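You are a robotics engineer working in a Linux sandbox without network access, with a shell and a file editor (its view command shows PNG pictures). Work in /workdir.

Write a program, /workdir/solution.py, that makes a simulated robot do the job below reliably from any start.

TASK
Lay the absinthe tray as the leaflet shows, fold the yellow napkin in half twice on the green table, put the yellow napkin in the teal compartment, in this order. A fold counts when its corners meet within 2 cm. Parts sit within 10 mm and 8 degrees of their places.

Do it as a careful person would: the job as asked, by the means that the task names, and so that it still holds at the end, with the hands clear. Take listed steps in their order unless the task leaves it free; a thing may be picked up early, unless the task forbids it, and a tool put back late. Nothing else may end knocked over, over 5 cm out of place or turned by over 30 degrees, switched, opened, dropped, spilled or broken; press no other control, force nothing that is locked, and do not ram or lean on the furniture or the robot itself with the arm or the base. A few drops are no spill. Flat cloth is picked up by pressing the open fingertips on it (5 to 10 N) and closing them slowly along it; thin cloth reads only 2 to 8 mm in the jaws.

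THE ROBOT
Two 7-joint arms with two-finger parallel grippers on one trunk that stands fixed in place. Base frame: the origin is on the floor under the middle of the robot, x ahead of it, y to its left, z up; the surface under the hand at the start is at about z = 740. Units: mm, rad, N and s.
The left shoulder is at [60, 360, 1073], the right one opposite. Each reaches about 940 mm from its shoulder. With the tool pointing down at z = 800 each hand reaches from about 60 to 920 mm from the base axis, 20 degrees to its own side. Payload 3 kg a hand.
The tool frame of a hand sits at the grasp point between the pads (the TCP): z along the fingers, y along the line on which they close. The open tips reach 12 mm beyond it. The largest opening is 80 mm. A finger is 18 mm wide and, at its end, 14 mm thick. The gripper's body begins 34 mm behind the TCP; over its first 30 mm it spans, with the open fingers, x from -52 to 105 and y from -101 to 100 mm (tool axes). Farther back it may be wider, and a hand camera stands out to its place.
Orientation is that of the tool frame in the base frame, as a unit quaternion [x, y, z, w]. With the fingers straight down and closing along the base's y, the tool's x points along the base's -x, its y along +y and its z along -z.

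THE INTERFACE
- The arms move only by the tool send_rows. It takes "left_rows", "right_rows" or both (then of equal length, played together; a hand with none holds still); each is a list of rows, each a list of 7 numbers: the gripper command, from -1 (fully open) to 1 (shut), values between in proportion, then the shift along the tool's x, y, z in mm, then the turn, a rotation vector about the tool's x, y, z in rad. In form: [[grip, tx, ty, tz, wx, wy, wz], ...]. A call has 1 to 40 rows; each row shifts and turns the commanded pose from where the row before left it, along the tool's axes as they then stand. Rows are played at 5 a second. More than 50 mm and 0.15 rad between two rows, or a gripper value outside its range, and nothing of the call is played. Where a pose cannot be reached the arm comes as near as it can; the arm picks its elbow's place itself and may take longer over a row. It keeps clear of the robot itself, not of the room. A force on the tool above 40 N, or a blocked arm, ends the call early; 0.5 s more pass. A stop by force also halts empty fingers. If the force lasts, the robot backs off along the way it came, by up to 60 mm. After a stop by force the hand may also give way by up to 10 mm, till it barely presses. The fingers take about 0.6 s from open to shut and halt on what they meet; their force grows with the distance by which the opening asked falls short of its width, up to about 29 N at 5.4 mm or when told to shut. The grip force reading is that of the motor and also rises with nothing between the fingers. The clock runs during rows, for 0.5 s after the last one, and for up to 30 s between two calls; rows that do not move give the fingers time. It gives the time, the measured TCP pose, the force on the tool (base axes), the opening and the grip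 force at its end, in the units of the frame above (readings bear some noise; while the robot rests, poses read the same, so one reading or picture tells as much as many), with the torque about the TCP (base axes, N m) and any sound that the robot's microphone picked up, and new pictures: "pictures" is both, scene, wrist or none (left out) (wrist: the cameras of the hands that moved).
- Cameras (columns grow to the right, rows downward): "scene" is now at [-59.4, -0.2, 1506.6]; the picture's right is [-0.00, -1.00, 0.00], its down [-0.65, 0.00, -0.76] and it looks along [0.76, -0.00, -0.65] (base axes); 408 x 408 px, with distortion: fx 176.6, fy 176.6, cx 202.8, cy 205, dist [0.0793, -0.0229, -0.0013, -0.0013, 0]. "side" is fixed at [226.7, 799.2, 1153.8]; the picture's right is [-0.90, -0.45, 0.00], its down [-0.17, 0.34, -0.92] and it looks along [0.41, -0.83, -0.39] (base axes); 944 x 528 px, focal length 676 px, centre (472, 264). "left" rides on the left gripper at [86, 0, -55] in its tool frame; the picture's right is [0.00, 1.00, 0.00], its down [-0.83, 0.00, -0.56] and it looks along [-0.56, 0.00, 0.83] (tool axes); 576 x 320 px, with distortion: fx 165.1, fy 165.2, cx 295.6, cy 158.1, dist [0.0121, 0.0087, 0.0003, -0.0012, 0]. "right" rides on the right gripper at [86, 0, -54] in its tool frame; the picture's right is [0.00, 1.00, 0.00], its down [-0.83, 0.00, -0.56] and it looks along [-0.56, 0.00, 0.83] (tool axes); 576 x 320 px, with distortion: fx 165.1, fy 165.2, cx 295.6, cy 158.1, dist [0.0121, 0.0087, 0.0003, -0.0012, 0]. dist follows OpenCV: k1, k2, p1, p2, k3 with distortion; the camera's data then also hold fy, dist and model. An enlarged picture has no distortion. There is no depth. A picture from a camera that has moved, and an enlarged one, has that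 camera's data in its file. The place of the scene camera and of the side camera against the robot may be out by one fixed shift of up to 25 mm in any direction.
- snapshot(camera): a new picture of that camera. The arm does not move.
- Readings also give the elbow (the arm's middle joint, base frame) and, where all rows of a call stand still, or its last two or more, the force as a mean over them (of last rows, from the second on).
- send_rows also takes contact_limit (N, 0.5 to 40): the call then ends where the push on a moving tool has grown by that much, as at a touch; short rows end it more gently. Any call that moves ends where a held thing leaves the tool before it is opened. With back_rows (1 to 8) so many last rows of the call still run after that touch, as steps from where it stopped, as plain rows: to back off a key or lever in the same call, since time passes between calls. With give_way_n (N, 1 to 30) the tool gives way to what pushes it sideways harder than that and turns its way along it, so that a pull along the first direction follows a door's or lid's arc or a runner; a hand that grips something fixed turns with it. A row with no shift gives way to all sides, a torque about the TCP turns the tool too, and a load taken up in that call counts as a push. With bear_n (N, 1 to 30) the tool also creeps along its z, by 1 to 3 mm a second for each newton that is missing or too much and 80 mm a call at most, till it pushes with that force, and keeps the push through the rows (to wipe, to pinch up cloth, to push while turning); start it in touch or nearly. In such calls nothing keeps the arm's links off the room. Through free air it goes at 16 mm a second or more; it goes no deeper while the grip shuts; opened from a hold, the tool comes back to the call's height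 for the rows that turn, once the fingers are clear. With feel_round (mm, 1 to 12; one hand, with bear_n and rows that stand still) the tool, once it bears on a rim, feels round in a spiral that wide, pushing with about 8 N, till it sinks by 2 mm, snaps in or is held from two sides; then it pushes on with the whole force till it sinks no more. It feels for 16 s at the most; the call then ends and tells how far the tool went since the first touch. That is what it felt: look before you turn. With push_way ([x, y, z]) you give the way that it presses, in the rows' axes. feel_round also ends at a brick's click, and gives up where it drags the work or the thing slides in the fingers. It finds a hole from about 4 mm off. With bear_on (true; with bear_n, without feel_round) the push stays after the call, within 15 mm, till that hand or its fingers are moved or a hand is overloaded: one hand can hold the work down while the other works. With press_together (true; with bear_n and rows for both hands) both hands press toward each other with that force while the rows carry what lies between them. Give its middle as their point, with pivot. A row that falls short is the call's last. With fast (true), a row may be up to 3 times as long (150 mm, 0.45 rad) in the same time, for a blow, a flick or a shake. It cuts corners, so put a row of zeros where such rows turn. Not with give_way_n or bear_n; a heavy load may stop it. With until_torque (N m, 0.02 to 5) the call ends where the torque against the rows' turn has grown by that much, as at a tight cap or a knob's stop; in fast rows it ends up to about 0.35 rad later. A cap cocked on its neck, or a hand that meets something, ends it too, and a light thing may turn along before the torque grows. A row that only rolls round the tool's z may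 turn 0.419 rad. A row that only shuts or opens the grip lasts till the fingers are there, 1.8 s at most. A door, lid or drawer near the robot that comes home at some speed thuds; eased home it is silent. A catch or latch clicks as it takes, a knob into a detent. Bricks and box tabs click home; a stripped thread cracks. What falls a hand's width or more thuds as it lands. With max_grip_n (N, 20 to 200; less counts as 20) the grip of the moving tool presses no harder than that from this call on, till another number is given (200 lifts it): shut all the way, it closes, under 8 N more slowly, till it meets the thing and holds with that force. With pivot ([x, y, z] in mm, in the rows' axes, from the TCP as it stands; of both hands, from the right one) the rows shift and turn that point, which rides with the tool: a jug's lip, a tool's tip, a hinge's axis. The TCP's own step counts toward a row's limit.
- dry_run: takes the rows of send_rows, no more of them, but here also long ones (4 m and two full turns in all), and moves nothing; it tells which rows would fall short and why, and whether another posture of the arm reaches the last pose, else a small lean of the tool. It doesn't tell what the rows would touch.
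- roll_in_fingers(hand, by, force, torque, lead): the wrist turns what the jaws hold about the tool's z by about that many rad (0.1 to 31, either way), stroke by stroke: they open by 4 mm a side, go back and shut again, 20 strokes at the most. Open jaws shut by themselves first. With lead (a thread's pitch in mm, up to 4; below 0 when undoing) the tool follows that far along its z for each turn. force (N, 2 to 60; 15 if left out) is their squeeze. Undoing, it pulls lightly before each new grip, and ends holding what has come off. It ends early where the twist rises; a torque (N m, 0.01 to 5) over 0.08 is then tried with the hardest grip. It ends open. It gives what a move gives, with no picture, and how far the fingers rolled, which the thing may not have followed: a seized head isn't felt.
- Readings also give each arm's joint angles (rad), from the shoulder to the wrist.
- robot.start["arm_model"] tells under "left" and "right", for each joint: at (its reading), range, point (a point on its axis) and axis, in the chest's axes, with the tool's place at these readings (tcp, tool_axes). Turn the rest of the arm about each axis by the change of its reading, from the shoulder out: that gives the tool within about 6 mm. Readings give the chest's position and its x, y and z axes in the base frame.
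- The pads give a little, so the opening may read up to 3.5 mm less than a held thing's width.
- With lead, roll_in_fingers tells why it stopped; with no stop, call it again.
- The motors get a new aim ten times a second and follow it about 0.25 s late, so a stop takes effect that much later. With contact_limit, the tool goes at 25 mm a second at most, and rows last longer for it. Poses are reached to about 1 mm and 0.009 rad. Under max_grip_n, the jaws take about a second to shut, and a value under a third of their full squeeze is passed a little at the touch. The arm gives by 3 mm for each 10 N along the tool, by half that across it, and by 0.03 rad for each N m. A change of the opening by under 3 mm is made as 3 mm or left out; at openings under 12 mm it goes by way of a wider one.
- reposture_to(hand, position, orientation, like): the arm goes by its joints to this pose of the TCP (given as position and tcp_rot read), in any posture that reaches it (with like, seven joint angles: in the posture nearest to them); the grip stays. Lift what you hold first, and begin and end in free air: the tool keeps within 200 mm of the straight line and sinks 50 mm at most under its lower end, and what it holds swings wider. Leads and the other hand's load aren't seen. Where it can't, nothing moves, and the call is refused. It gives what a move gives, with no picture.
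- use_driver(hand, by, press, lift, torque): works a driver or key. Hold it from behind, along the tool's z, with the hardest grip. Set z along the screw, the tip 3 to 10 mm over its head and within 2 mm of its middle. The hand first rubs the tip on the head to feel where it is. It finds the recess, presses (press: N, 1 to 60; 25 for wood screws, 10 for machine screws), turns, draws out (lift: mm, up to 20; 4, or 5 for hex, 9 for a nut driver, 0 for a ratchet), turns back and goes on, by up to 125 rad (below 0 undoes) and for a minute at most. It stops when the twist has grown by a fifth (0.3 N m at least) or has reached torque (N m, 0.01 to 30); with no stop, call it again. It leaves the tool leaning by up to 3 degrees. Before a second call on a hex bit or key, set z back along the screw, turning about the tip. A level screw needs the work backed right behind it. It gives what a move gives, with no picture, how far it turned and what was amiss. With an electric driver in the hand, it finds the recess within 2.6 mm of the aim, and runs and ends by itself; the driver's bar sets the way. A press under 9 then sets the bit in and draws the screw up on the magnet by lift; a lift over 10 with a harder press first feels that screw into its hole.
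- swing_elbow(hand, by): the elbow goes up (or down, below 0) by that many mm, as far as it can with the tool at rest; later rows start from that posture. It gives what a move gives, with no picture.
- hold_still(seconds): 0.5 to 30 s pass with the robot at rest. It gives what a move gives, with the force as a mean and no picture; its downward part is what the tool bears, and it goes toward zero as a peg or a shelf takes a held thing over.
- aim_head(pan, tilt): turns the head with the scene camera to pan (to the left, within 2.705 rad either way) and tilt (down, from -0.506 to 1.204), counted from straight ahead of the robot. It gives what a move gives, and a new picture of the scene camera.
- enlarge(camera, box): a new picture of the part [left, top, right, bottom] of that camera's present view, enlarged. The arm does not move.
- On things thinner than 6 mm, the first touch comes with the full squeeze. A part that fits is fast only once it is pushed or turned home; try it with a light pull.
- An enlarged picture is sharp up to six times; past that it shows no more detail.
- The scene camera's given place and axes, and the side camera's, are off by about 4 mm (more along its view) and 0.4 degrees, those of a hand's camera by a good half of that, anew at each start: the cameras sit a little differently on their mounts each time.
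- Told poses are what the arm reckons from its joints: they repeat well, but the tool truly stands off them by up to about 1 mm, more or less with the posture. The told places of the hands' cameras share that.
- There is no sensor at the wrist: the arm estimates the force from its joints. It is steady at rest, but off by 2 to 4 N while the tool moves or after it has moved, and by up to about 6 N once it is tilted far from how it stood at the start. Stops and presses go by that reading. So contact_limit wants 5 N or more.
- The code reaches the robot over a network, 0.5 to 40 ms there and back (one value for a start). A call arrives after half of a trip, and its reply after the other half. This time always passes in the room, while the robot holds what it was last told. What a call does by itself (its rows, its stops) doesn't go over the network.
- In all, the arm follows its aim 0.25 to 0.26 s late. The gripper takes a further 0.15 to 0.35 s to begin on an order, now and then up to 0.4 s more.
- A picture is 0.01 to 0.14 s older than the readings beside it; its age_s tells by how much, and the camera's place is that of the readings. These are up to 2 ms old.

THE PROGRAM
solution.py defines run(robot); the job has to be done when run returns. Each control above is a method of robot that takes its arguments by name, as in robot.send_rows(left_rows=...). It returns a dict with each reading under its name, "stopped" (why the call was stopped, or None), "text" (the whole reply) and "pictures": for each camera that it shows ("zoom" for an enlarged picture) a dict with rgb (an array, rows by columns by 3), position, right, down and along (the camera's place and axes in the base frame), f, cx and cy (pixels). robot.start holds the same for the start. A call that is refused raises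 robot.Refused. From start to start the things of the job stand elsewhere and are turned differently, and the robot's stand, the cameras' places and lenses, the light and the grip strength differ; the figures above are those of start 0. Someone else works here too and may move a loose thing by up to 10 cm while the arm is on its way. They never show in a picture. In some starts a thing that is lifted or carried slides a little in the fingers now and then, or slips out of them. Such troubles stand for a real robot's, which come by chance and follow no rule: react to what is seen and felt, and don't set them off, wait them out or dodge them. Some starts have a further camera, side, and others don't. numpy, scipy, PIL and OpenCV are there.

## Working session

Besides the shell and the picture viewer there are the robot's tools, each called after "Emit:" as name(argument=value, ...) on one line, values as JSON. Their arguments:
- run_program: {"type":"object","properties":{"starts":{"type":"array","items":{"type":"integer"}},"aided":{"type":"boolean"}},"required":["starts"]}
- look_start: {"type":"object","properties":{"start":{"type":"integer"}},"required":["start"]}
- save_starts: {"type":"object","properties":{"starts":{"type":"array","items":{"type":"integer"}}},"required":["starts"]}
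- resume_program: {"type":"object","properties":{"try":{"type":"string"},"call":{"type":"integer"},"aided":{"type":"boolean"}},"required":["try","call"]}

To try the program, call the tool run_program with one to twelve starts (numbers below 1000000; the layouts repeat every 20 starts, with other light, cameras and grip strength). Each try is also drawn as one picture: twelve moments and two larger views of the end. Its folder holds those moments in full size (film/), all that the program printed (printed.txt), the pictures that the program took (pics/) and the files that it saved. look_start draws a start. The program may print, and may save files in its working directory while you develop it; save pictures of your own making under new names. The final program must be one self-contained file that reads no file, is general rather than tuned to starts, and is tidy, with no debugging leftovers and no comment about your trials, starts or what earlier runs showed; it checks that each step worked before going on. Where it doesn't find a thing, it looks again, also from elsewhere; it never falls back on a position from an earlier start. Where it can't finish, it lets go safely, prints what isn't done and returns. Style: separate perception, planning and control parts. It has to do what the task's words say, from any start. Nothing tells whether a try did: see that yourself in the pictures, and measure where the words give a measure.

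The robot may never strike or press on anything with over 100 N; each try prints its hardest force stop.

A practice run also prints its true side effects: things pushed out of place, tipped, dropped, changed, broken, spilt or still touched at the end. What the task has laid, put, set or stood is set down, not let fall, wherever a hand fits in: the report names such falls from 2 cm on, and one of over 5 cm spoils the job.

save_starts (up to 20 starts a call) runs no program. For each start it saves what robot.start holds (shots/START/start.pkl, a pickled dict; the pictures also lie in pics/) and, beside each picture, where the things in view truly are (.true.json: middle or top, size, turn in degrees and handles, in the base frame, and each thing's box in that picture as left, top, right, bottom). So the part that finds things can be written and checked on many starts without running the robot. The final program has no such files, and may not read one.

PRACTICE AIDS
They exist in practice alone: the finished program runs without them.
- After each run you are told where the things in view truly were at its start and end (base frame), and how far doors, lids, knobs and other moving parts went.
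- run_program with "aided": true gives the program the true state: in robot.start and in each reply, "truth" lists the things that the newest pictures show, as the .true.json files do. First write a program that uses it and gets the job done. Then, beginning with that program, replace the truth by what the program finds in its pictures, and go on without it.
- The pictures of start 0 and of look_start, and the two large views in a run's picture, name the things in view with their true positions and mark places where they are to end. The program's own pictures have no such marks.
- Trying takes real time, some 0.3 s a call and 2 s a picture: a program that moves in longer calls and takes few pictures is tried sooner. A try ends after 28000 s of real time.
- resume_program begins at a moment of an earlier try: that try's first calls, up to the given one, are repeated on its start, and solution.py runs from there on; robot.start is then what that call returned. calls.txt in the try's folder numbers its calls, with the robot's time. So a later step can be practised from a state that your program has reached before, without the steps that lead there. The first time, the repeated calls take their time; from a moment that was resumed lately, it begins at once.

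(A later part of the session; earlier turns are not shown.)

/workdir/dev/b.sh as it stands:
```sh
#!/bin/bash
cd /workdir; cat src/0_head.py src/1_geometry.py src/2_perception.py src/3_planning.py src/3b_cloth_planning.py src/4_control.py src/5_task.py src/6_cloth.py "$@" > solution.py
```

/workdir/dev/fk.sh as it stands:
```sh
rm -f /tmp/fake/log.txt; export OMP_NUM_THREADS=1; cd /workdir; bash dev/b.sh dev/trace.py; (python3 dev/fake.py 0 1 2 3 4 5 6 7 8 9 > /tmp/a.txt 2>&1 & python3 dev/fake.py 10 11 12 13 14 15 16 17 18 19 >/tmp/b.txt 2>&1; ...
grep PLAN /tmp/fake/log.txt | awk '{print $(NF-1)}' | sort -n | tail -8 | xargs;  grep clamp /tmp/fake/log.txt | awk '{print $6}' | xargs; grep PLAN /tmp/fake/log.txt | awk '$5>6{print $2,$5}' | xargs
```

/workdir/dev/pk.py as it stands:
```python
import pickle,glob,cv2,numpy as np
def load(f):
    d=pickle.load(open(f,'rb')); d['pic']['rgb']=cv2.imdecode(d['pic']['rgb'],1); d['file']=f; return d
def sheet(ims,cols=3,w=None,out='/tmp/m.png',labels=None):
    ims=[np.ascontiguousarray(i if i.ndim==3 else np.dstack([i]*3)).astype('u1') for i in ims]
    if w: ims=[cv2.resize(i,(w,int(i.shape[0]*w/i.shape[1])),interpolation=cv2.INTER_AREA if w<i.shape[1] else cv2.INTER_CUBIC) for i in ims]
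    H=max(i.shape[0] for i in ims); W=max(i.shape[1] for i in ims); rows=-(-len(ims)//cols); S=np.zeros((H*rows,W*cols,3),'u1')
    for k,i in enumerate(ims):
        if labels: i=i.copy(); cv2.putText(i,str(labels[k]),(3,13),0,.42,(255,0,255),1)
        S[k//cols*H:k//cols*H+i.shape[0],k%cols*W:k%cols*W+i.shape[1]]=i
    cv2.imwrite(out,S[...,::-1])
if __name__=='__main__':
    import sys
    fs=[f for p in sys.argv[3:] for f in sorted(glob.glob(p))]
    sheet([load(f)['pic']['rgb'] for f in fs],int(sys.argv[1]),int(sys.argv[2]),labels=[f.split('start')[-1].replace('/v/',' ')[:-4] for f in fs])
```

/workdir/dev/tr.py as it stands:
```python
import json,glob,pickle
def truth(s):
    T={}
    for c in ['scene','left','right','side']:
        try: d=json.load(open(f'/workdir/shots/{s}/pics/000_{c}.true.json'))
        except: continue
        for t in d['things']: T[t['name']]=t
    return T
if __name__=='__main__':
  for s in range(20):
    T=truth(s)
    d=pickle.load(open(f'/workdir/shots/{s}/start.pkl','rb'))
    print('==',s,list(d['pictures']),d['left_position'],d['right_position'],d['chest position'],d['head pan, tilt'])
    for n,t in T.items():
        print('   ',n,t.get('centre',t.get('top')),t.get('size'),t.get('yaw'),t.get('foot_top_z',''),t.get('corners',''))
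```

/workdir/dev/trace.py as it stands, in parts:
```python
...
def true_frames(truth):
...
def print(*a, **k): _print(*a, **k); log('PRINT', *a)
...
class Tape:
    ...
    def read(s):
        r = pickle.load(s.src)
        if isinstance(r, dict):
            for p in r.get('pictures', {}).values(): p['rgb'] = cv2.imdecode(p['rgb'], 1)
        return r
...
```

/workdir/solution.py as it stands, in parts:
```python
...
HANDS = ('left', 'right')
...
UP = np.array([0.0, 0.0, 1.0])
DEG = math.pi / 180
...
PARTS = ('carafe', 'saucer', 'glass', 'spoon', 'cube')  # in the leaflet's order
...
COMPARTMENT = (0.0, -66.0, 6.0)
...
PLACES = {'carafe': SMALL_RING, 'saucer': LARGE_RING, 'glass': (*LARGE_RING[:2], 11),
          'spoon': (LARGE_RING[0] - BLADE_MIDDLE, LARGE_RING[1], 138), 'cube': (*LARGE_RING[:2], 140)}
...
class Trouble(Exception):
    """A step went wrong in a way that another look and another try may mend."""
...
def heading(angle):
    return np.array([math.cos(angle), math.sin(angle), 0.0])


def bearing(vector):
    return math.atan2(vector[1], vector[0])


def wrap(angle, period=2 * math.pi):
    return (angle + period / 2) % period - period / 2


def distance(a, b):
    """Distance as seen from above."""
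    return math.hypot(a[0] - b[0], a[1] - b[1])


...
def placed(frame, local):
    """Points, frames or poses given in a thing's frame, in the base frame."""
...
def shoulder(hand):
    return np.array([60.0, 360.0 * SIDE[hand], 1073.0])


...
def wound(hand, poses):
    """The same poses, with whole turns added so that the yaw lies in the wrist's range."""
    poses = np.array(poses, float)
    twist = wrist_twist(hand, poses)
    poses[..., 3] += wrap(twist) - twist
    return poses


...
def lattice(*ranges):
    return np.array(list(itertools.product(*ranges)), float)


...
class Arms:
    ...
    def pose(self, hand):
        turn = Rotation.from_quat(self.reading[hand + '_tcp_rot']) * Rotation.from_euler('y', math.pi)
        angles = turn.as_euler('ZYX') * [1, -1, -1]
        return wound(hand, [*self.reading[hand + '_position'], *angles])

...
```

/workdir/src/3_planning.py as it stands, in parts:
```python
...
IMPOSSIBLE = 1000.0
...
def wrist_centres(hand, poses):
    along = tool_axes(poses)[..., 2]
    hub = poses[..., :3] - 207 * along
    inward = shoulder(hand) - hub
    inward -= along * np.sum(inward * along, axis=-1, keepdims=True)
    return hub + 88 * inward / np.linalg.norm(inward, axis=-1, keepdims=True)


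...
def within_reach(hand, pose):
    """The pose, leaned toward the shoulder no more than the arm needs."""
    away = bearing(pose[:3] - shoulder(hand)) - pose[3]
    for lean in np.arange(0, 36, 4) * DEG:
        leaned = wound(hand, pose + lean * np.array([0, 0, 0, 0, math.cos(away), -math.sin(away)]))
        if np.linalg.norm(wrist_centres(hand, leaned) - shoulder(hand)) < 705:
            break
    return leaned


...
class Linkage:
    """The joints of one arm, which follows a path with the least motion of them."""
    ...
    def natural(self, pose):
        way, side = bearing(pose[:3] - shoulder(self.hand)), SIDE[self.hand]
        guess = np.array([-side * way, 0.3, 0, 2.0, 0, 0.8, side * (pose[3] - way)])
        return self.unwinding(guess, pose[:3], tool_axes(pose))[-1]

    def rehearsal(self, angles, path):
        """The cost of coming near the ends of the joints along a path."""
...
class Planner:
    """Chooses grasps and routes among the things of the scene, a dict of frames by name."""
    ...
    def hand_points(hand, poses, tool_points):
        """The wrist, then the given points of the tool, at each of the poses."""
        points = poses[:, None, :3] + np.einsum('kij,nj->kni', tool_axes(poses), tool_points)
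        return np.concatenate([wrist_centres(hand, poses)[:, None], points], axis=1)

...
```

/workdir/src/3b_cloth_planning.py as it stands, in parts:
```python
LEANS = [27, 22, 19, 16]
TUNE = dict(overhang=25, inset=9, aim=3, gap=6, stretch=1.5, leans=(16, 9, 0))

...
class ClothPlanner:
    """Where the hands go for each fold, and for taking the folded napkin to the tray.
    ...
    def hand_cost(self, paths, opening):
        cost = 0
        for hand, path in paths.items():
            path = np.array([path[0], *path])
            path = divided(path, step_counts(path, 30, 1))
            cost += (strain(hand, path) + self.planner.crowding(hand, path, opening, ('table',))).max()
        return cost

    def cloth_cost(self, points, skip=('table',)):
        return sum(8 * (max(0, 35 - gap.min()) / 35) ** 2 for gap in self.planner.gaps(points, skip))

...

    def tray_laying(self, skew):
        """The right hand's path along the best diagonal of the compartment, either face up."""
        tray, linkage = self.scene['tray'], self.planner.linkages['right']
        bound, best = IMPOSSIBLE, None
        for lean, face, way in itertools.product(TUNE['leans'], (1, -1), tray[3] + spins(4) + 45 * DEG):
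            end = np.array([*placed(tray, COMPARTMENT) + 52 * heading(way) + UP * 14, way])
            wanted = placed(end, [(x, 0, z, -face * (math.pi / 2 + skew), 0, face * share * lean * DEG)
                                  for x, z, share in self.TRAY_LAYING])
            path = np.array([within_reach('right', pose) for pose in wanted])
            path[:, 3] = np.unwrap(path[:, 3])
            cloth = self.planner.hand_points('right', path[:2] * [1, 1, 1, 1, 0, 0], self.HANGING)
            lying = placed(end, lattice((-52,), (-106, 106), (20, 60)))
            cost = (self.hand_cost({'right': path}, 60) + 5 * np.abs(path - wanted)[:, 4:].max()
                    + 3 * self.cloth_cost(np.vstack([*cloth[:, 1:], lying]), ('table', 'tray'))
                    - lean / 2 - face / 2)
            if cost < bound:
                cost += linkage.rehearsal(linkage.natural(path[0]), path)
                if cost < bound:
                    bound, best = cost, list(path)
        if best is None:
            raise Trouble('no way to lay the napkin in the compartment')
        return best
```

```bash
cd /workdir; python3 dev/pk.py 3 520 'runs/083_start761/v/025*' 'runs/083_start761/v/028*' 'runs/083_start761/v/029*' 'runs/083_start761/v/035*' 'runs/083_start761/v/038*' 'runs/083_start761/v/040*'; tail -30 runs/083_start761/log.txt | cut -c1-200; cat src/5_task.py
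```

```text
NAP clamp True 3.50 lean 27 F [-1.6,0.6,5.] #137
NAP diagonal 6.0 off -1.6 #137
NAP hanging centre in hand [4.1,-1.3,-73.2] corners [-0.,0.9,16.3] lean [-0.2,0.1] #142
NAP hanging centre in hand [4.1,-1.3,-73.2] corners [-0.,0.9,16.3] lean [-0.2,0.1] #143
NAP rel rear-stays -1 S0 24.7 S 23.2 [[48,2,3],[47,-3,2],[52,-2,1],[29,4,4]] #147
NAP folded S 23.2 [[-4,1],[8,-12],[-4,7],[0,5]] way -47 B  #153
Traceback (most recent call last):
  File "solution.py", line 1893, in run
    _run(robot if os.path.isdir('/tmp/fake') and os.getcwd().startswith('/tmp/fake') else Tape(robot))
    ~~~~^^^^^^^^^^^^^^^^^^^^^^^^^^^^^^^^^^^^^^^^^^^^^^^^^^^^^^^^^^^^^^^^^^^^^^^^^^^^^^^^^^^^^^^^^^^^^^
  File "solution.py", line 1761, in run
    worker.persist(*steps[0][1:])
    ~~~~~~~~~~~~~~^^^^^^^^^^^^^^^
  File "solution.py", line 1360, in persist
    if step():
       ~~~~^^
  File "solution.py", line 1921, in stow
    loose, closed = self.eyes.folded_napkin('left', self.loose_way)
                    ~~~~~~~~~~~~~~~~~~~~~~~^^^^^^^^^^^^^^^^^^^^^^^^
  File "solution.py", line 1793, in g
    t = time.process_time(); r = f(self, *a, **k); DEV.cpu = time.process_time() - t
                                 ~^^^^^^^^^^^^^^^
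  File "solution.py", line 609, in folded_napkin
    left, right = np.mean([(cut.max(), cut.min()) for cut in cuts], axis=0)
                            ~~~~~~~^^
ValueError: zero-size array to reduction operation maximum which has no identity
 #161
PRINT EXC #161


# ======================================================================== the job

def parking(hand):
    return pose_at((340, 680 * SIDE[hand], 1080))


class Worker:
    """What all steps share: the arms, the eyes and what is known of the scene."""

    def __init__(self, robot):
        self.arms = Arms(robot)
        self.eyes = Eyes(robot, self.arms)
        self.scene, self.laid = self.eyes.scene, []
        self.planner = Planner(self.scene, self.arms.linkages)

    def travel(self, hand, pose, opening=None, load=(), skip=(), **options):
        """Takes a hand to a pose by a clear route; the jaws change only once it is there."""
        self.arms.unwind(hand)
        start = self.arms.pose(hand)
        path = list(self.planner.route(hand, start, wound(hand, pose), self.arms.angles(hand),
                                       self.arms.opening(hand), load, skip))
        if opening is not None:
            path.append(np.append(path[-1], opening))
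        self.arms.move({hand: path}, slack=12, turn=0.145, rest=1, **options)
        self.arms.unwind(hand)

    def rise(self, hand, height):
        """Lifts a hand straight out from among the things."""
        pose = self.arms.pose(hand)
        if pose[2] < height - 10:
            top = within_reach(hand, shifted(pose, UP * (height - pose[2])))
            self.arms.play({hand: [shifted(pose, UP * min(30, height - pose[2])), top]}, step=25)

    def park(self, hand):
        """Takes an empty hand aside, by its joints if the arm cannot follow the route."""
        pose = parking(hand)
        if np.linalg.norm(self.arms.pose(hand)[:3] - pose[:3]) > 20:
            try:
                self.travel(hand, pose)
            except Trouble:
                self.rise(hand, 1100)
                self.arms.reposture(hand, pose, self.arms.linkages[hand].natural(pose))

    def look_from_above(self, hand, point, yaw, height):
        self.park(OTHER[hand])
        self.travel(hand, self.planner.viewpoint(hand, point, yaw, height), 80)

    def survey(self, offsets=(0, -30, 30)):
        """Looks over the table from above all things on it, and from elsewhere if one is missed."""
        arms = self.arms
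        arms.play({hand: [np.append(shifted(arms.pose(hand), UP * (1060 - arms.pose(hand)[2])), 80)]
                   for hand in HANDS})
        for offset in offsets:
            for x in (400, 560, 720):
                arms.play({hand: [pose_at((x + offset, y + offset, 1060), 0, -19 * DEG)]
                           for hand, y in zip(HANDS, (270, -290))}, rest=1)
                self.eyes.glance(near=x == 400)
            missed = self.eyes.take_stock(self.laid)
            if not missed:
                return
        raise Unfinished('not found: ' + ', '.join(missed))

    def persist(self, step, tries):
        """Repeats a step until it reports that it is done, looking anew after each trouble."""
        for attempt in range(tries):
            try:
                if step():
                    return
            except Trouble as trouble:
                print(f'Looking again: {trouble}')
                self.let_go_safely()
                for hand in HANDS:
                    self.park(hand)
                self.survey(np.roll((-30, 30, 0), attempt))
        raise Unfinished(f'given up after {tries} tries')

    def let_go_safely(self):
        """Lowers what the fingers still hold until it rests, opens them and lifts the hands."""
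        arms = self.arms
        holding = [hand for hand in HANDS if arms.holds(hand)]
        if holding:
            arms.play({hand: [shifted(arms.pose(hand), UP * (TABLE + 22 - arms.pose(hand)[2]))]
                       for hand in holding}, step=5, contact_limit=5)
        for hand in holding:
            arms.jaws([hand], min(80, arms.opening(hand) + 24), jaw_step=6)
        for hand in HANDS:
            self.rise(hand, 940)


class TrayLayer:
    """Puts the parts on the tray."""

    def __init__(self, worker):
        self.worker, self.arms, self.eyes = worker, worker.arms, worker.eyes
        self.scene, self.planner, self.laid = worker.scene, worker.planner, worker.laid
        self.measured_tray, self.missed, self.corrected = None, set(), []

    def measure_tray(self):
        """Takes a close look at the rings, unless the tray is still where that last showed it."""
        if self.laid[1:] or np.array_equal(self.scene['tray'], self.measured_tray):
            return
        rings = placed(self.scene['tray'], (-15, *LARGE_RING[1:]))
        self.worker.look_from_above('right', rings, 0, 230)
        view = self.eyes.look('right', rings, 300)
        if not self.eyes.confirm('tray', [view], self.scene['tray'], 10, 0.05, lenient=True):
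            raise Trouble('the tray is not where it was')
        self.measured_tray = self.scene['tray']

    def lay_next(self):
        """One transfer of the next part toward its place; True once all parts are laid."""
        name = PARTS[len(self.laid)]
        self.measure_tray()
        if self.in_place(name):
            hand = 'right'
            self.worker.look_from_above(hand, self.scene[name][:3] + UP * HEIGHT[name], 0, 190)
        else:
            self.corrected += [name] * int(self.planner.misfit(name) < 1.5)
            move = self.planner.next_transfer(name, self.eyes.napkin)
            hand = move.hand
            if not self.carry_out(move) or move.spot is not None:
                return False
        if self.inspect(name, hand):
            self.laid.append(name)
        return len(self.laid) == len(PARTS)

    def in_place(self, name):
        """The margin kept to the task's limits shrinks with each attempt to correct a part."""
        return self.planner.misfit(name) < min(0.85, 0.65 + 0.1 * self.corrected.count(name))

    def carry_out(self, move):
        yaw = self.grasp_pose(move)[3]
        self.worker.park(OTHER[move.hand])
        try:
            if not self.approach(move):
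                return False
            if not self.in_place(move.name):
                self.pick(move)
                self.put(move)
        except Trouble:
            self.planner.failures.append((move.name, move.hand, yaw))
            raise
        return True

    def grasp_pose(self, move):
        return wound(move.hand, placed(self.scene[move.name], move.grasp))

    def approach(self, move):
        """Comes down over the part, looking on the way; False if it has to be planned anew."""
        name, hand, grip = move.name, move.hand, GRIPS[move.name]
        over_top = HEIGHT[name] + 14 - move.grasp[2]
        planned = self.scene[name]
        on_glass = planned[2] > TABLE + 100  # whose rim misleads a look from afar
        for height in (110, 25, 25, 25):
            before = self.scene[name]
            hover = shifted(self.grasp_pose(move), UP * (over_top + height))
            if height > 50:
                self.worker.travel(hand, within_reach(hand, hover), grip.opening)
                if on_glass:
                    continue
            else:
                self.arms.move({hand: [hover]}, step=30, rest=1)
            view = self.eyes.look_at(hand, name, 200 if height > 50 else 150)
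            reach = 8 if on_glass else 35
            if not self.eyes.confirm(name, [view], before, reach, lenient=name in self.missed):
                self.missed.add(name)
                raise Trouble(f'the {name} is not where it was')
            now = self.scene[name]
            if distance(planned, now) > 12 or abs(wrap(now[3] - planned[3])) > 10 * DEG:
                break
            if height < 50 and distance(before, now) < 3.5:
                return True
        return False

    def pick(self, move):
        name, hand, arms = move.name, move.hand, self.arms
        grasp = self.grasp_pose(move)
        arms.move({hand: [shifted(grasp, UP * (HEIGHT[name] + 22 - move.grasp[2]))]}, step=10)
        arms.play({hand: [grasp]}, step=5, contact_limit=6)
        if arms.pose(hand)[2] > grasp[2] + 4:
            arms.play({hand: [grasp]}, step=3, contact_limit=6)
        if arms.pose(hand)[2] > grasp[2] + 4:
            raise Trouble(f'the fingers met something over the {name}')
        arms.jaws([hand], 0, jaw_step=6)
        self.check_hold(move)

    def check_hold(self, move):
        grip = GRIPS[move.name]
        if not grip.narrowest <= self.arms.opening(move.hand) <= grip.widest:
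            raise Trouble(f'the {move.name} is not in the fingers')

    def put(self, move):
        """Carries the part to where it is to go, or back if that cannot be done."""
        name, hand = move.name, move.hand
        taken, width = self.arms.pose(hand), self.arms.opening(hand)
        try:
            self.arms.move({hand: [shifted(taken, UP * (70 if name == 'saucer' else 30))]}, step=10)
            self.bring_over(move, self.planner.release_pose(move, move.release))
            if move.spot is None and self.eyes.has_moved(hand, SUPPORT[name]):
                if SUPPORT[name] in self.laid:
                    self.laid.pop()
                raise Trouble(f'the {SUPPORT[name]} has moved')
            held = self.planner.slid(move, self.arms.opening(hand) - width)
            release = self.planner.release_pose(move, held)
            self.arms.move({hand: [shifted(release, UP * 22)]}, step=10)
            self.check_hold(move)
        except Trouble:
            if self.arms.holds(hand):
                back = wound(hand, placed(spun(self.scene[name], move.grasp[3] - move.release[3]),
                                          move.release))
                self.bring_over(move, back)
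                self.set_down(move, back)
            raise
        self.set_down(move, release)
        self.scene[name] = spun(self.planner.goal(name) if move.spot is None else move.spot,
                                move.spin)

    def bring_over(self, move, pose):
        self.check_hold(move)
        self.worker.travel(move.hand, shifted(pose, UP * 35), skip=(move.name,), step=30,
                           load=load_points(move.name, move.release))
        self.check_hold(move)

    def set_down(self, move, pose):
        """Lowers the part until it rests, lets it go and leaves it."""
        name, hand, arms = move.name, move.hand, self.arms
        arms.play({hand: [pose]}, step=3, contact_limit=5)
        if arms.pose(hand)[2] > pose[2] + 2:
            arms.play({hand: [pose]}, step=2, contact_limit=5)
        arms.jaws([hand], GRIPS[name].release, jaw_step=4)
        away = shifted(pose, -tool_axes(pose)[:, 2] * 22 if name == 'saucer' else UP * 22)
        arms.play({hand: [away]}, step=5)
        hover = shifted(away, UP * (HEIGHT[name] + 60 - move.release[2]))
        arms.play({hand: [np.append(within_reach(hand, hover), max(60, GRIPS[name].release))]},
                  step=25, rest=1)

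    def inspect(self, name, hand):
        """Whether the part is in its place, looking from further sides where that is in doubt."""
        eyes, expected, yaw, views = self.eyes, self.scene[name], self.arms.pose(hand)[3], []
        for turn in (0, 60, -60):
            if views:
                top = expected[:3] + UP * HEIGHT[name]
                self.worker.look_from_above(hand, top, yaw + turn * DEG, 190)
            views.append(eyes.look_at(hand, name, 130 if name == 'cube' else 200))
            found = eyes.confirm(name, views, expected, 4 if name == 'cube' and not turn else 14)
            if found and self.in_place(name):
                return True
        if not found:
            raise Trouble(f'the {name} is not where it was put')
        return False
```

View /tmp/m.png

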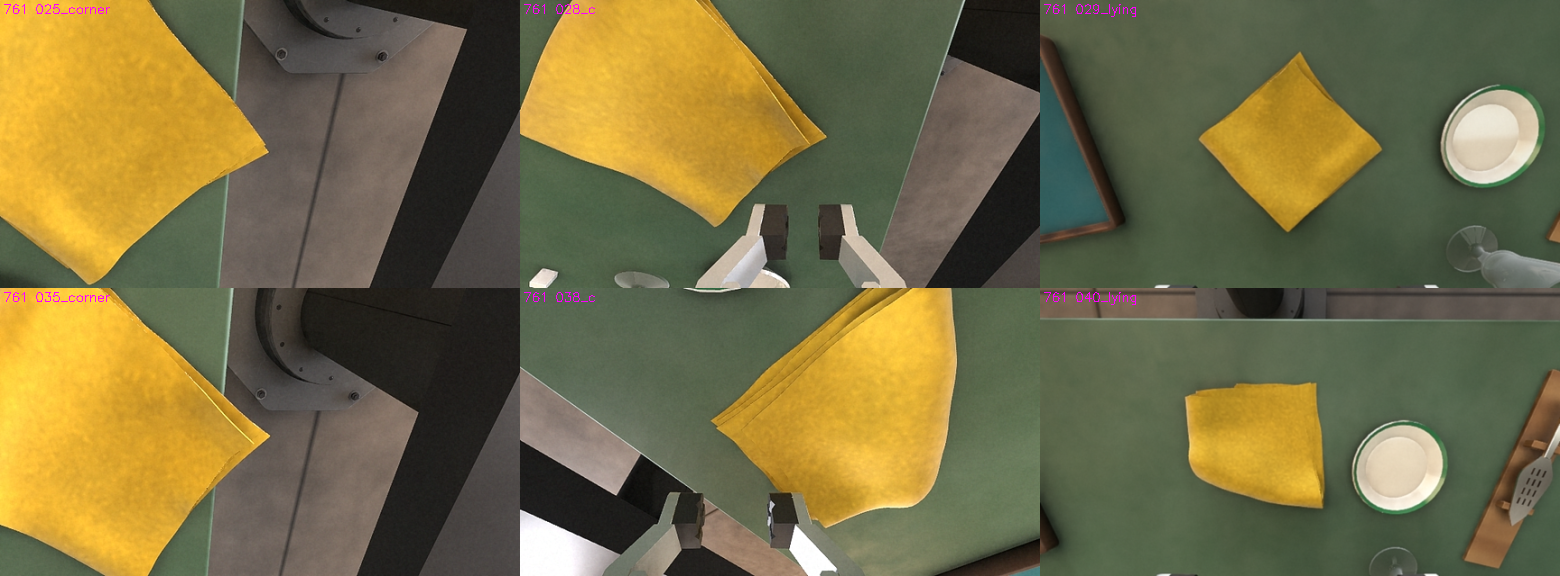

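```bash
cd /workdir; cp -r src old/src_083; python3 - <<'E'
import re
def sub(f,a,b):
    s=open(f).read(); assert s.count(a)==1,(f,a,s.count(a)); open(f,'w').write(s.replace(a,b))
sub('src/3_planning.py','''    """The pose, leaned toward the shoulder no more than the arm needs."""
    away = bearing(pose[:3] - shoulder(hand)) - pose[3]
    for lean in np.arange(0, 36, 4) * DEG:
        leaned = wound(hand, pose + lean * np.array([0, 0, 0, 0, math.cos(away), -math.sin(away)]))
        if np.linalg.norm(wrist_centres(hand, leaned) - shoulder(hand)) < 705:
            break
    return leaned
''','''    """The pose, leaned toward the shoulder or away from it no more than the arm needs."""
    away = bearing(pose[:3] - shoulder(hand)) - pose[3]
    inward = 1 if distance(pose, shoulder(hand)) > 450 else -1
    for lean in np.arange(0, 36, 4) * DEG * inward:
        leaned = wound(hand, pose + lean * np.array([0, 0, 0, 0, math.cos(away), -math.sin(away)]))
        if 230 < np.linalg.norm(wrist_centres(hand, leaned) - shoulder(hand)) < 705:
            break
    return leaned
''')
s=open('src/3b_cloth_planning.py').read()
i=s.index('    def tray_laying')
s=s[:i]+'''    def tray_laying(self, skew):
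        """The right hand's path along the best diagonal of the compartment.

        The layers lie smoothest if they leave the fingers bent as they came into them: with the
        same face up, and with the hand leaning as it did at the table's edge.
        """
        tray, linkage = self.scene['tray'], self.planner.linkages['right']
        bound, best = IMPOSSIBLE, None
        for face, lean, turn, diagonal in itertools.product(
                (1, -1), (16, 9, 0), (0, 9, -9), (45, 135, 225, 315)):
            cost = (16 - lean) / 3 + abs(turn) / 3 + 90 * (face < 0)
            if cost >= bound:
                continue
            way = tray[3] + (diagonal + turn) * DEG
            end = np.array([*placed(tray, COMPARTMENT) + 52 * heading(way) + UP * 14, way])
            yaw, roll = -face * (math.pi / 2 + skew), face * lean * DEG
            wanted = placed(end, [(x, 0, z, yaw, 0, share * roll) for x, z, share in self.TRAY_LAYING])
            path = np.array([within_reach('right', pose) for pose in wanted])
            path[:, 3] = np.unwrap(path[:, 3])
            cloth = self.planner.hand_points('right', path[:2] * [1, 1, 1, 1, 0, 0], self.HANGING)
            lying = placed(end, lattice((-52,), (-106, 106), (20, 60)))
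            cost += (self.hand_cost({'right': path}, 60) + 5 * np.abs(path - wanted)[:, 4:].max()
                     + 3 * self.cloth_cost(np.vstack([*cloth[:, 1:], lying]), ('table', 'tray')))
            if cost < bound:
                cost += linkage.rehearsal(linkage.natural(path[0]), path)
                if cost < bound:
                    bound, best = cost, list(path)
        if best is None:
            raise Trouble('no way to lay the napkin in the compartment')
        return best
'''
s=s.replace("aim=3, gap=6, stretch=1.5, leans=(16, 9, 0))","aim=7.5, gap=10.5, stretch=1.5)")
open('src/3b_cloth_planning.py','w').write(s)
sub('src/2_perception.py','''        left, right = np.mean([(cut.max(), cut.min()) for cut in cuts], axis=0)
''','''        if not all(map(len, cuts)):
            raise Trouble('the folded napkin is not seen square')
        left, right = np.mean([(cut.max(), cut.min()) for cut in cuts], axis=0)
''')
E
bash dev/b.sh dev/trace.py; cat > dev/tl3.py <<'E'
import sys,pickle,time; sys.path[:0]=['/workdir','/workdir/dev']
import os; os.makedirs('/tmp/fake',exist_ok=True); os.chdir('/tmp/fake')
from solution import *
from tr import truth
np.set_printoptions(precision=0,suppress=True,linewidth=200)
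for k in range(20):
    st=pickle.load(open(f'/workdir/shots/{k}/start.pkl','rb')); scene=true_frames(list(truth(k).values())); scene.pop('napkin'); scene.pop('napkin_c')
    scene.setdefault('leaflet',np.array([scene['table'][0]+420,0,740,0.])); scene.setdefault('rest',placed(scene['spoon'],(-19,0,-18,math.pi/2)))
    for n in PARTS: scene[n]=placed(scene['tray'],(*PLACES[n],0))
    P=Planner(scene,{h:Linkage(h,st) for h in HANDS}); C=ClothPlanner(P); tray=scene['tray']; out=[]; t=time.time()
    for skew in (-15,0,15):
        p=np.array(C.tray_laying(skew*DEG)); way=bearing(p[-2,:3]-p[0,:3]); out.append('diag %4.0f face %2d pitch %3.0f roll %3.0f start %s'%(wrap(way-tray[3])/DEG,-np.sign(wrap(p[-2,3]-way)),p[-2,4]/DEG,p[-2,5]/DEG,p[1,4:]/DEG))
    print(k,' | '.join(out),'%.1f'%(time.time()-t))
E
python3 dev/tl3.py
```

```text
0 diag  135 face  1 pitch   0 roll  16 start [0. 0.] | diag  135 face  1 pitch   0 roll  16 start [0. 0.] | diag  144 face  1 pitch   0 roll  16 start [0. 0.] 0.1
1 diag   36 face  1 pitch   0 roll   9 start [0. 0.] | diag   45 face  1 pitch   0 roll   9 start [0. 0.] | diag   36 face  1 pitch   0 roll  16 start [0. 0.] 0.3
2 diag   36 face  1 pitch   0 roll  16 start [0. 0.] | diag   36 face  1 pitch   0 roll  16 start [0. 0.] | diag   36 face  1 pitch   0 roll  16 start [0. 0.] 0.3
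3 diag  135 face  1 pitch   0 roll  16 start [0. 0.] | diag  135 face  1 pitch   0 roll   9 start [0. 0.] | diag   36 face  1 pitch   0 roll  16 start [0. 0.] 0.2
4 diag  135 face  1 pitch   0 roll  16 start [0. 0.] | diag  135 face  1 pitch   0 roll  16 start [0. 0.] | diag  144 face  1 pitch   0 roll  16 start [0. 0.] 0.1
5 diag  135 face  1 pitch   0 roll  16 start [0. 0.] | diag  135 face  1 pitch   0 roll  16 start [0. 0.] | diag  144 face  1 pitch   0 roll  16 start [0. 0.] 0.1
6 diag   36 face  1 pitch   0 roll  16 start [8. 9.] | diag   36 face  1 pitch   0 roll  16 start [10.  7.] | diag   36 face  1 pitch   0 roll  16 start [11.  4.] 0.4
7 diag  135 face  1 pitch   0 roll  16 start [0. 0.] | diag  135 face  1 pitch   0 roll  16 start [0. 0.] | diag  144 face  1 pitch   0 roll  16 start [0. 0.] 0.1
8 diag  135 face  1 pitch   0 roll  16 start [0. 0.] | diag  135 face  1 pitch   0 roll  16 start [0. 0.] | diag  144 face  1 pitch   0 roll  16 start [0. 0.] 0.1
9 diag   36 face  1 pitch   0 roll  16 start [0. 0.] | diag   36 face  1 pitch   0 roll  16 start [0. 0.] | diag   36 face  1 pitch   0 roll  16 start [0. 0.] 0.3
10 diag  135 face  1 pitch   0 roll  16 start [0. 0.] | diag  135 face  1 pitch   0 roll  16 start [0. 0.] | diag  144 face  1 pitch   0 roll  16 start [0. 0.] 0.1
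11 diag  135 face  1 pitch   0 roll  16 start [0. 0.] | diag  135 face  1 pitch   0 roll  16 start [0. 0.] | diag  144 face  1 pitch   0 roll  16 start [0. 0.] 0.1
12 diag   36 face  1 pitch   0 roll   9 start [0. 0.] | diag  135 face  1 pitch   0 roll   0 start [0. 0.] | diag   36 face  1 pitch   0 roll  16 start [0. 0.] 0.3
13 diag  135 face  1 pitch   0 roll  16 start [-2.  3.] | diag  135 face  1 pitch   0 roll   9 start [-2.  4.] | diag   36 face  1 pitch   0 roll  16 start [0. 0.] 0.2
14 diag   36 face  1 pitch   0 roll  16 start [0. 0.] | diag   36 face  1 pitch   0 roll  16 start [0. 0.] | diag   36 face  1 pitch   0 roll  16 start [0. 0.] 0.3
15 diag  135 face  1 pitch   0 roll  16 start [0. 0.] | diag  135 face  1 pitch   0 roll  16 start [0. 0.] | diag   36 face  1 pitch   0 roll  16 start [0. 0.] 0.1
16 diag  135 face  1 pitch   0 roll  16 start [-5.  6.] | diag  135 face  1 pitch   0 roll  16 start [-4.  7.] | diag  144 face  1 pitch   0 roll  16 start [-3.  7.] 0.2
17 diag   36 face  1 pitch   0 roll  16 start [0. 0.] | diag   45 face  1 pitch   0 roll   9 start [0. 0.] | diag   45 face  1 pitch   0 roll  16 start [0. 0.] 0.3
18 diag  144 face  1 pitch   0 roll  16 start [0. 0.] | diag   36 face  1 pitch   0 roll  16 start [0. 0.] | diag   36 face  1 pitch   0 roll  16 start [0. 0.] 0.3
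19 diag  135 face  1 pitch   0 roll  16 start [0. 0.] | diag  135 face  1 pitch   0 roll  16 start [0. 0.] | diag  144 face  1 pitch   0 roll  16 start [0. 0.] 0.1
```

```bash
cd /workdir; for f in runs/08[12]*/log.txt; do echo $f $(grep -h -E 'NAP (diagonal|lies|end)' $f | cut -c4-110); done; sed -i 's|cost = (16 - lean) / 3 + abs(turn) / 3 + 90|cost = (16 - lean) / 8 + abs(turn) + 90|' src/3b_cloth_planning.py; bash dev/b.sh dev/trace.py; python3 dev/tl3.py; bash dev/fk.sh
```

```text
runs/081_start742/log.txt diagonal 6.0 off -0.3 #205 end S 28.5 [[-3,0],[7,-16],[-2,10],[-1,6]] True centre [-3.9,-7.1,6.] t 449.80 #218 lies centre [-2.2,7.8,6.] corners [90.6,0.3,3.] way -128 #218
runs/081_start743/log.txt diagonal -19.4 off -0.8 #343 end S 11.4 [[-2,5],[5,0],[-2,-6],[-1,2]] True centre [-8.4,-10.7,4.] t 671.30 #355 lies centre [-1.6,13.5,4.] corners [94.2,8.,2.] way -125 #355
runs/081_start746/log.txt diagonal 10.8 off 0.3 #233 end S 27.2 [[-5,6],[4,3],[3,-11],[-3,2]] True centre [18.3,-6.1,3.] t 499.90 #245 lies centre [8.6,-17.2,3.] corners [104.3,-8.4,6.] way 138 #245
runs/081_start748/log.txt diagonal 4.9 off -1.0 #234 end S 32.7 [[-4,-3],[11,-16],[-4,12],[-3,7]] True centre [-17.1,8.3,8.] t 522.00 #251 lies centre [17.9,6.2,8.] corners [110.4,3.8,3.2] way 50 #251
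runs/081_start750/log.txt diagonal -18.3 off 1.8 #394 end S 14.4 [[-1,7],[9,0],[-2,-7],[-5,-1]] True centre [-5.6,-14.1,4.] t 804.60 #408 lies centre [-6.,13.9,4.] corners [90.,12.3,2.] way 54 #408
runs/081_start751/log.txt
runs/081_start752/log.txt
runs/081_start753/log.txt diagonal -6.5 off -2.8 #642 end S 14.5 [[-4,8],[4,-1],[0,-6],[-1,-1]] True centre [-10.,-4.9,3.] t 1073.80 #655 lies centre [3.6,10.5,3.] corners [98.4,7.1,2.5] way -160 #655
runs/081_start755/log.txt
runs/081_start756/log.txt diagonal -20.5 off 0.1 #212 end S 33.7 [[-6,0],[4,-20],[3,14],[-1,6]] True centre [23.5,-6.3,9.] t 428.40 #224 lies centre [12.2,-21.,9.] corners [99.9,-11.9,2.5] way -63 #224
runs/081_start757/log.txt diagonal 15.7 off -2.3 #282 end S 19.5 [[0,9],[8,4],[-5,-10],[-3,-3]] True centre [0.9,-8.,4.] t 574.50 #294 lies centre [-5.,-6.3,4.] corners [90.1,-2.4,2.] way 121 #294
runs/081_start758/log.txt
runs/082_start742/log.txt diagonal 6.0 off -0.3 #205 diagonal 22.4 off -0.5 #260 end S 17.1 [[-3,8],[7,1],[-3,-9],[-1,1]] True centre [20.8,6.,4.] t 555.30 #275 lies centre [19.,-10.5,4.] corners [113.4,-14.8,2.] way 142 #275
0 diag  135 face  1 pitch   0 roll  16 start [0. 0.] | diag  135 face  1 pitch   0 roll   9 start [0. 0.] | diag   45 face  1 pitch   0 roll   0 start [0. 0.] 0.2
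1 diag   45 face  1 pitch   0 roll   0 start [0. 0.] | diag   45 face  1 pitch   0 roll   0 start [0. 0.] | diag   45 face  1 pitch   0 roll   9 start [0. 0.] 0.2
2 diag   45 face  1 pitch   0 roll   0 start [0. 0.] | diag   45 face  1 pitch   0 roll   0 start [0. 0.] | diag   45 face  1 pitch   0 roll  16 start [0. 0.] 0.2
3 diag  135 face  1 pitch   0 roll   9 start [0. 0.] | diag  135 face  1 pitch   0 roll   9 start [0. 0.] | diag   45 face  1 pitch   0 roll  16 start [0. 0.] 0.1
4 diag  135 face  1 pitch   0 roll  16 start [0. 0.] | diag  135 face  1 pitch   0 roll   9 start [0. 0.] | diag  144 face  1 pitch   0 roll   9 start [0. 0.] 0.2
5 diag  135 face  1 pitch   0 roll  16 start [0. 0.] | diag  135 face  1 pitch   0 roll   9 start [0. 0.] | diag   45 face  1 pitch   0 roll  16 start [0. 0.] 0.1
6 diag   36 face  1 pitch   0 roll   9 start [8. 9.] | diag   36 face  1 pitch   0 roll  16 start [10.  7.] | diag   36 face  1 pitch   0 roll   9 start [11.  4.] 0.4
7 diag  135 face  1 pitch   0 roll  16 start [0. 0.] | diag  135 face  1 pitch   0 roll   9 start [0. 0.] | diag   45 face  1 pitch   0 roll  16 start [0. 0.] 0.1
8 diag  135 face  1 pitch   0 roll  16 start [0. 0.] | diag  135 face  1 pitch   0 roll   9 start [0. 0.] | diag  144 face  1 pitch   0 roll   9 start [0. 0.] 0.1
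9 diag   45 face  1 pitch   0 roll   0 start [0. 0.] | diag   45 face  1 pitch   0 roll   0 start [0. 0.] | diag   45 face  1 pitch   0 roll  16 start [0. 0.] 0.2
10 diag  135 face  1 pitch   0 roll  16 start [0. 0.] | diag  135 face  1 pitch   0 roll   9 start [0. 0.] | diag  144 face  1 pitch   0 roll   9 start [0. 0.] 0.1
11 diag  135 face  1 pitch   0 roll  16 start [0. 0.] | diag  135 face  1 pitch   0 roll   9 start [0. 0.] | diag  144 face  1 pitch   0 roll   9 start [0. 0.] 0.1
12 diag   45 face  1 pitch   0 roll   0 start [0. 0.] | diag  135 face  1 pitch   0 roll   0 start [0. 0.] | diag   45 face  1 pitch   0 roll  16 start [0. 0.] 0.2
13 diag  135 face  1 pitch   0 roll   9 start [-2.  3.] | diag  135 face  1 pitch   0 roll   9 start [-2.  4.] | diag   45 face  1 pitch   0 roll  16 start [0. 0.] 0.1
14 diag   45 face  1 pitch   0 roll   0 start [0. 0.] | diag   45 face  1 pitch   0 roll   0 start [0. 0.] | diag   45 face  1 pitch   0 roll  16 start [0. 0.] 0.2
15 diag  135 face  1 pitch   0 roll  16 start [0. 0.] | diag  135 face  1 pitch   0 roll   9 start [0. 0.] | diag   45 face  1 pitch   0 roll  16 start [0. 0.] 0.1
16 diag  135 face  1 pitch   0 roll  16 start [-5.  6.] | diag  135 face  1 pitch   0 roll  16 start [-4.  7.] | diag   45 face  1 pitch   0 roll   0 start [0. 0.] 0.2
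17 diag   45 face  1 pitch   0 roll   0 start [0. 0.] | diag   45 face  1 pitch   0 roll   0 start [0. 0.] | diag   45 face  1 pitch   0 roll  16 start [0. 0.] 0.2
18 diag   45 face  1 pitch   0 roll   0 start [0. 0.] | diag   45 face  1 pitch   0 roll   0 start [0. 0.] | diag   45 face  1 pitch   0 roll  16 start [0. 0.] 0.2
19 diag  135 face  1 pitch   0 roll  16 start [0. 0.] | diag  135 face  1 pitch   0 roll   9 start [0. 0.] | diag   45 face  1 pitch   0 roll  16 start [0. 0.] 0.1
0 calls 154 rows 1837 rep 32 dev 7 fold2:0.34(r4) stow:0.33(r4) j1/3/5 max [1.33 0.92 2.06] 6s
1 calls 167 rows 1950 rep 35 dev 5 spoon:0.40(l4) fold1:0.38(r4) j1/3/5 max [1.35 0.89 1.98] 9s
2 calls 128 rows 1632 rep 25 dev 7 carafe:0.39(r4) saucer:0.37(r6) fold1:0.38(r4) stow:0.39(r4) j1/3/5 max [1.84 1.5  1.98] 6s
3 calls 142 rows 1790 rep 31 dev 9 carafe:0.34(r4) saucer:0.29(r6) fold2:0.34(r4) stow:0.33(r4) j1/3/5 max [2.02 1.44 2.06] 11s
4 calls 167 rows 2008 rep 31 dev 6 cube:0.36(r2) fold1:0.38(r4) stow:0.39(r4) j1/3/5 max [1.41 0.89 2.07] 10s
5 calls 141 rows 1712 rep 28 dev 7 fold1:0.38(r4) stow:0.39(r4) j1/3/5 max [1.38 1.02 1.97] 5s
   SHORT fold2 left [ 1.33  0.87 -1.03  2.09 -1.94 -0.58  1.11] [484.17 118.75 799.8 ]
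Looking again: the left hand fell short
   SHORT fold2 left [ 1.39  0.81 -1.1   2.07 -2.09 -0.58  1.23] [494.88 123.82 841.33]
   SHORT fold2 left [ 1.33  0.69 -1.24  2.21 -2.22 -0.58  1.31] [494.59 236.72 877.36]
   big reposture fold2 left [ 1.36  0.68 -1.28  2.2  -2.26 -0.58  1.35] [ 340.  680. 1080.]
6 calls 164 rows 2102 rep 38 dev 317 carafe:0.37(r4) fold2:0.00(l6) j1/3/5 max [1.6  1.33 2.26] 12s
7 calls 137 rows 1680 rep 23 dev 9 carafe:0.34(r4) fold1:0.33(r4) fold2:0.35(r4) stow:0.34(r4) j1/3/5 max [1.27 1.06 2.32] 5s
   SHORT fold2 left [ 1.35  0.9  -1.02  2.03 -1.98 -0.58  1.2 ] [484.17  98.75 799.8 ]
Looking again: the left hand fell short
   SHORT fold2 left [ 1.38  0.88 -1.06  2.02 -2.03 -0.58  1.25] [499.41 104.46 816.67]
   SHORT fold2 left [ 1.4   0.76 -1.19  2.19 -2.14 -0.58  1.36] [482.64 184.57 852.18]
   big reposture fold2 left [ 1.45  0.73 -1.25  2.17 -2.24 -0.58  1.44] [ 340.  680. 1080.]
8 calls 189 rows 2323 rep 38 dev 344 fold2:0.00(l6) j1/3/5 max [1.45 1.25 2.24] 9s
9 calls 151 rows 1828 rep 25 dev 5 fold2:0.34(r4) stow:0.33(r4) j1/3/5 max [1.36 1.1  1.99] 10s
10 calls 140 rows 1730 rep 44 dev 10 fold1:0.34(r4) fold2:0.00(r3) stow:0.33(r4) j1/3/5 max [2.27 2.86 1.85] 6s
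11 calls 168 rows 2066 rep 28 dev 7 cube:0.36(r2) j1/3/5 max [1.13 0.8  2.12] 10s
12 calls 126 rows 1607 rep 35 dev 6 carafe:0.33(r4) spoon:0.36(r2) cube:0.39(r4) fold1:0.37(r4) fold2:0.32(r4) stow:0.25(r7) j1/3/5 max [1.31 1.29 1.97] 7s
13 calls 157 rows 1905 rep 33 dev 9 carafe:0.33(r4) saucer:0.24(r6) fold2:0.34(r4) stow:0.33(r4) j1/3/5 max [1.88 1.43 1.99] 10s
14 calls 141 rows 1759 rep 34 dev 7 carafe:0.34(r6) saucer:0.39(r7) fold1:0.38(r4) stow:0.39(r4) j1/3/5 max [1.56 1.16 1.98] 7s
15 calls 154 rows 1878 rep 19 dev 6 cube:0.36(r2) fold2:0.30(l6) j1/3/5 max [1.29 0.84 0.99] 9s
16 calls 126 rows 1508 rep 28 dev 7 cube:0.39(l4) fold1:0.37(r4) fold2:0.32(r4) stow:0.26(r4) j1/3/5 max [1.32 1.12 1.98] 5s
17 calls 149 rows 1774 rep 29 dev 7 carafe:0.37(r4) fold1:0.39(r4) stow:0.38(r4) j1/3/5 max [1.46 1.25 2.34] 7s
18 calls 154 rows 1854 rep 40 dev 7 spoon:0.34(r4) fold1:0.38(r4) j1/3/5 max [1.4  0.86 1.98] 9s
19 calls 149 rows 1786 rep 27 dev 7 fold1:0.38(r4) stow:0.39(r4) j1/3/5 max [1.25 1.   1.98] 6s
2.6 2.7 2.8 3.2 3.8 4.2 4.4 4.7
lean lean 27 27 lean lean 27 27 lean 27 lean 27 lean lean 27 27 lean 27 lean 27 lean 27 lean 27 lean 27 lean lean 27 lean 27 lean 27 lean 27 lean lean 27 lean 27 lean 27
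saucer 6.1 cube 17.7 spoon 9.4 spoon 6.1 carafe 9.7 cube 12.1 cube 10.0 cube 7.8 cube 7.9 saucer 6.1
```

```bash
cd /workdir; python3 - <<'E'
f='src/3b_cloth_planning.py'; s=open(f).read()
a="""            wanted = placed(end, [(x, 0, z, yaw, 0, share * roll) for x, z, share in self.TRAY_LAYING])
"""
b="""            aside = 32 * skew * face  # taken askew, the napkin hangs to one side
            wanted = placed(end, [(x, aside, z, yaw, 0, share * roll)
                                  for x, z, share in self.TRAY_LAYING])
"""
assert a in s; open(f,'w').write(s.replace(a,b))
E
cat old/src_083/*.py dev/trace.py > solution.py; cat dev/b.sh; python3 dev/fake.py 10 | tail -2; bash dev/b.sh dev/trace.py; python3 dev/fake.py 10 | tail -2; python3 - <<'E'
import pickle,numpy as np
np.set_printoptions(precision=2,suppress=True,linewidth=200)
H=pickle.load(open('/tmp/fake/h10.pkl','rb'))
H=[h for h in H if h[1]=='right' and h[0] in('fold2','fold1')]
for h in H[::6]: print(h[0],h[2],h[3].round())
E
```

```text
#!/bin/bash
cd /workdir; cat src/0_head.py src/1_geometry.py src/2_perception.py src/3_planning.py src/3b_cloth_planning.py src/4_control.py src/5_task.py src/6_cloth.py "$@" > solution.py
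10 calls 140 rows 1731 rep 44 dev 10 fold1:0.34(r4) fold2:0.00(r3) stow:0.33(r4) j1/3/5 max [2.25 2.86 1.85] 6s
10 calls 140 rows 1730 rep 44 dev 10 fold1:0.34(r4) fold2:0.00(r3) stow:0.33(r4) j1/3/5 max [2.27 2.86 1.85] 6s
fold1 [-0.7  -0.38 -0.14  2.44 -0.06  1.08 -0.8 ] [ 340. -680. 1080.]
fold1 [-0.47 -0.52 -0.01  2.68 -0.01  0.98 -1.01] [ 385. -532. 1034.]
fold1 [-0.19 -0.43  0.14  2.74  0.08  0.83 -1.17] [ 430. -383.  989.]
fold1 [ 0.   -0.14  0.29  2.59  0.06  0.68 -1.33] [ 475. -235.  943.]
fold1 [-0.01  0.09  0.29  2.62 -0.06  0.43 -1.24] [ 475. -235.  859.]
fold1 [ 0.1   0.42  0.13  2.56 -0.3   0.18 -1.06] [ 475. -235.  757.]
fold1 [ 0.1   0.42  0.13  2.56 -0.3   0.18 -1.06] [ 475. -235.  757.]
fold1 [ 0.1   0.42  0.13  2.56 -0.3   0.18 -1.06] [ 475. -235.  757.]
fold1 [ 0.1   0.42  0.13  2.56 -0.3   0.18 -1.06] [ 475. -235.  757.]
fold1 [ 0.05  0.32  0.19  2.59 -0.25  0.25 -1.1 ] [ 475. -235.  787.]
fold1 [-0.03  0.05  0.32  2.62 -0.04  0.47 -1.26] [ 475. -235.  872.]
fold1 [ 0.01 -0.15  0.38  2.65  0.09  0.63 -1.12] [ 449. -207.  929.]
fold1 [ 0.11 -0.26  0.58  2.74  0.24  0.63 -0.47] [ 369. -124.  927.]
fold1 [ 0.1  -0.19  0.85  2.64  0.24  0.64  0.24] [314. -26. 926.]
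fold1 [ 0.09  0.1   1.03  2.43 -0.14  0.67  1.15] [272.  80. 925.]
fold1 [ 0.16  0.23  0.92  2.48 -0.35  0.55  1.37] [264.  67. 877.]
fold1 [ 0.39  0.35  0.31  2.74 -1.05  0.12  1.72] [264. -83. 759.]
fold1 [ 0.17 -0.56  0.87  2.84  0.61  0.79  0.5 ] [264. -83. 939.]
fold1 [ 0.59 -0.49  0.1   2.89  0.07  0.74  0.63] [ 317. -152.  955.]
fold1 [ 0.36 -0.44 -0.18  2.75 -0.1   0.83  0.27] [ 422. -289.  988.]
fold1 [ 0.22 -0.37 -0.39  2.57 -0.17  0.92 -0.04] [ 467. -431. 1021.]
fold1 [ 0.03 -0.53 -0.58  2.55 -0.32  1.07 -0.32] [ 391. -580. 1056.]
fold1 [-0.04 -0.52 -0.74  2.43 -0.38  1.14 -0.54] [ 340. -680. 1080.]
fold2 [-0.57 -0.41 -0.08  2.53 -0.04  1.02 -0.82] [ 383. -609. 1059.]
fold2 [-0.35 -0.31  0.09  2.55  0.04  0.9  -0.87] [ 469. -467. 1017.]
fold2 [-0.16 -0.29  0.24  2.65  0.1   0.78 -0.97] [ 465. -331.  976.]
fold2 [ 0.12 -0.41  0.4   2.86  0.25  0.68 -1.03] [ 369. -200.  937.]
fold2 [ 0.31 -0.34  0.55  2.87  0.32  0.59 -1.  ] [ 305. -113.  911.]
fold2 [-0.17 -0.21  1.05  2.94 -0.7   0.12  0.02] [283. -88. 858.]
fold2 [-0.95 -0.9   2.11  2.83 -0.68 -0.44  0.5 ] [269. -88. 742.]
fold2 [-1.01 -0.91  2.1   2.81 -0.71 -0.46  0.47] [289. -88. 745.]
fold2 [-0.97 -0.83  2.03  2.84 -0.75 -0.4   0.44] [290. -88. 765.]
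fold2 [-0.92 -0.82  2.03  2.86 -0.73 -0.39  0.46] [275. -88. 764.]
fold2 [-0.89 -0.83  2.05  2.87 -0.71 -0.39  0.49] [262. -88. 759.]
fold2 [-0.88 -0.83  2.05  2.87 -0.71 -0.39  0.49] [260. -88. 758.]
fold2 [-2.04 -0.09  2.86  2.86 -0.23  0.15 -0.51] [302. -91. 818.]
fold2 [-1.91  0.02  2.86  2.94 -0.02  0.22 -0.59] [249. -90. 827.]
fold2 [-1.99 -0.02  2.78  2.79  0.03  0.33 -0.8 ] [328. -90. 844.]
fold2 [-2.11 -0.22  2.8   2.55  0.3   0.49 -1.15] [399. -90. 827.]
fold2 [-2.21 -0.37  2.84  2.4   0.4   0.55 -1.28] [438. -92. 798.]
fold2 [-2.26 -0.53  2.86  2.27  0.48  0.57 -1.37] [466. -93. 760.]
fold2 [-2.26 -0.53  2.86  2.27  0.48  0.57 -1.37] [466. -93. 760.]
fold2 [-2.16 -0.1   2.71  2.3   0.17  0.93 -1.14] [466. -93. 940.]
fold2 [-1.14 -0.78  1.55  2.3   0.9   1.27 -1.63] [ 460. -120.  946.]
fold2 [-1.04 -0.88  1.17  2.59  0.88  1.31 -1.57] [ 426. -280.  984.]
fold2 [-1.27 -0.93  0.94  2.67  0.75  1.33 -1.52] [ 392. -440. 1023.]
fold2 [-1.67 -0.78  0.88  2.54  0.62  1.26 -1.41] [ 357. -600. 1061.]
fold2 [-1.57 -0.48  0.66  2.43  0.32  1.12 -1.12] [ 340. -680. 1080.]
```

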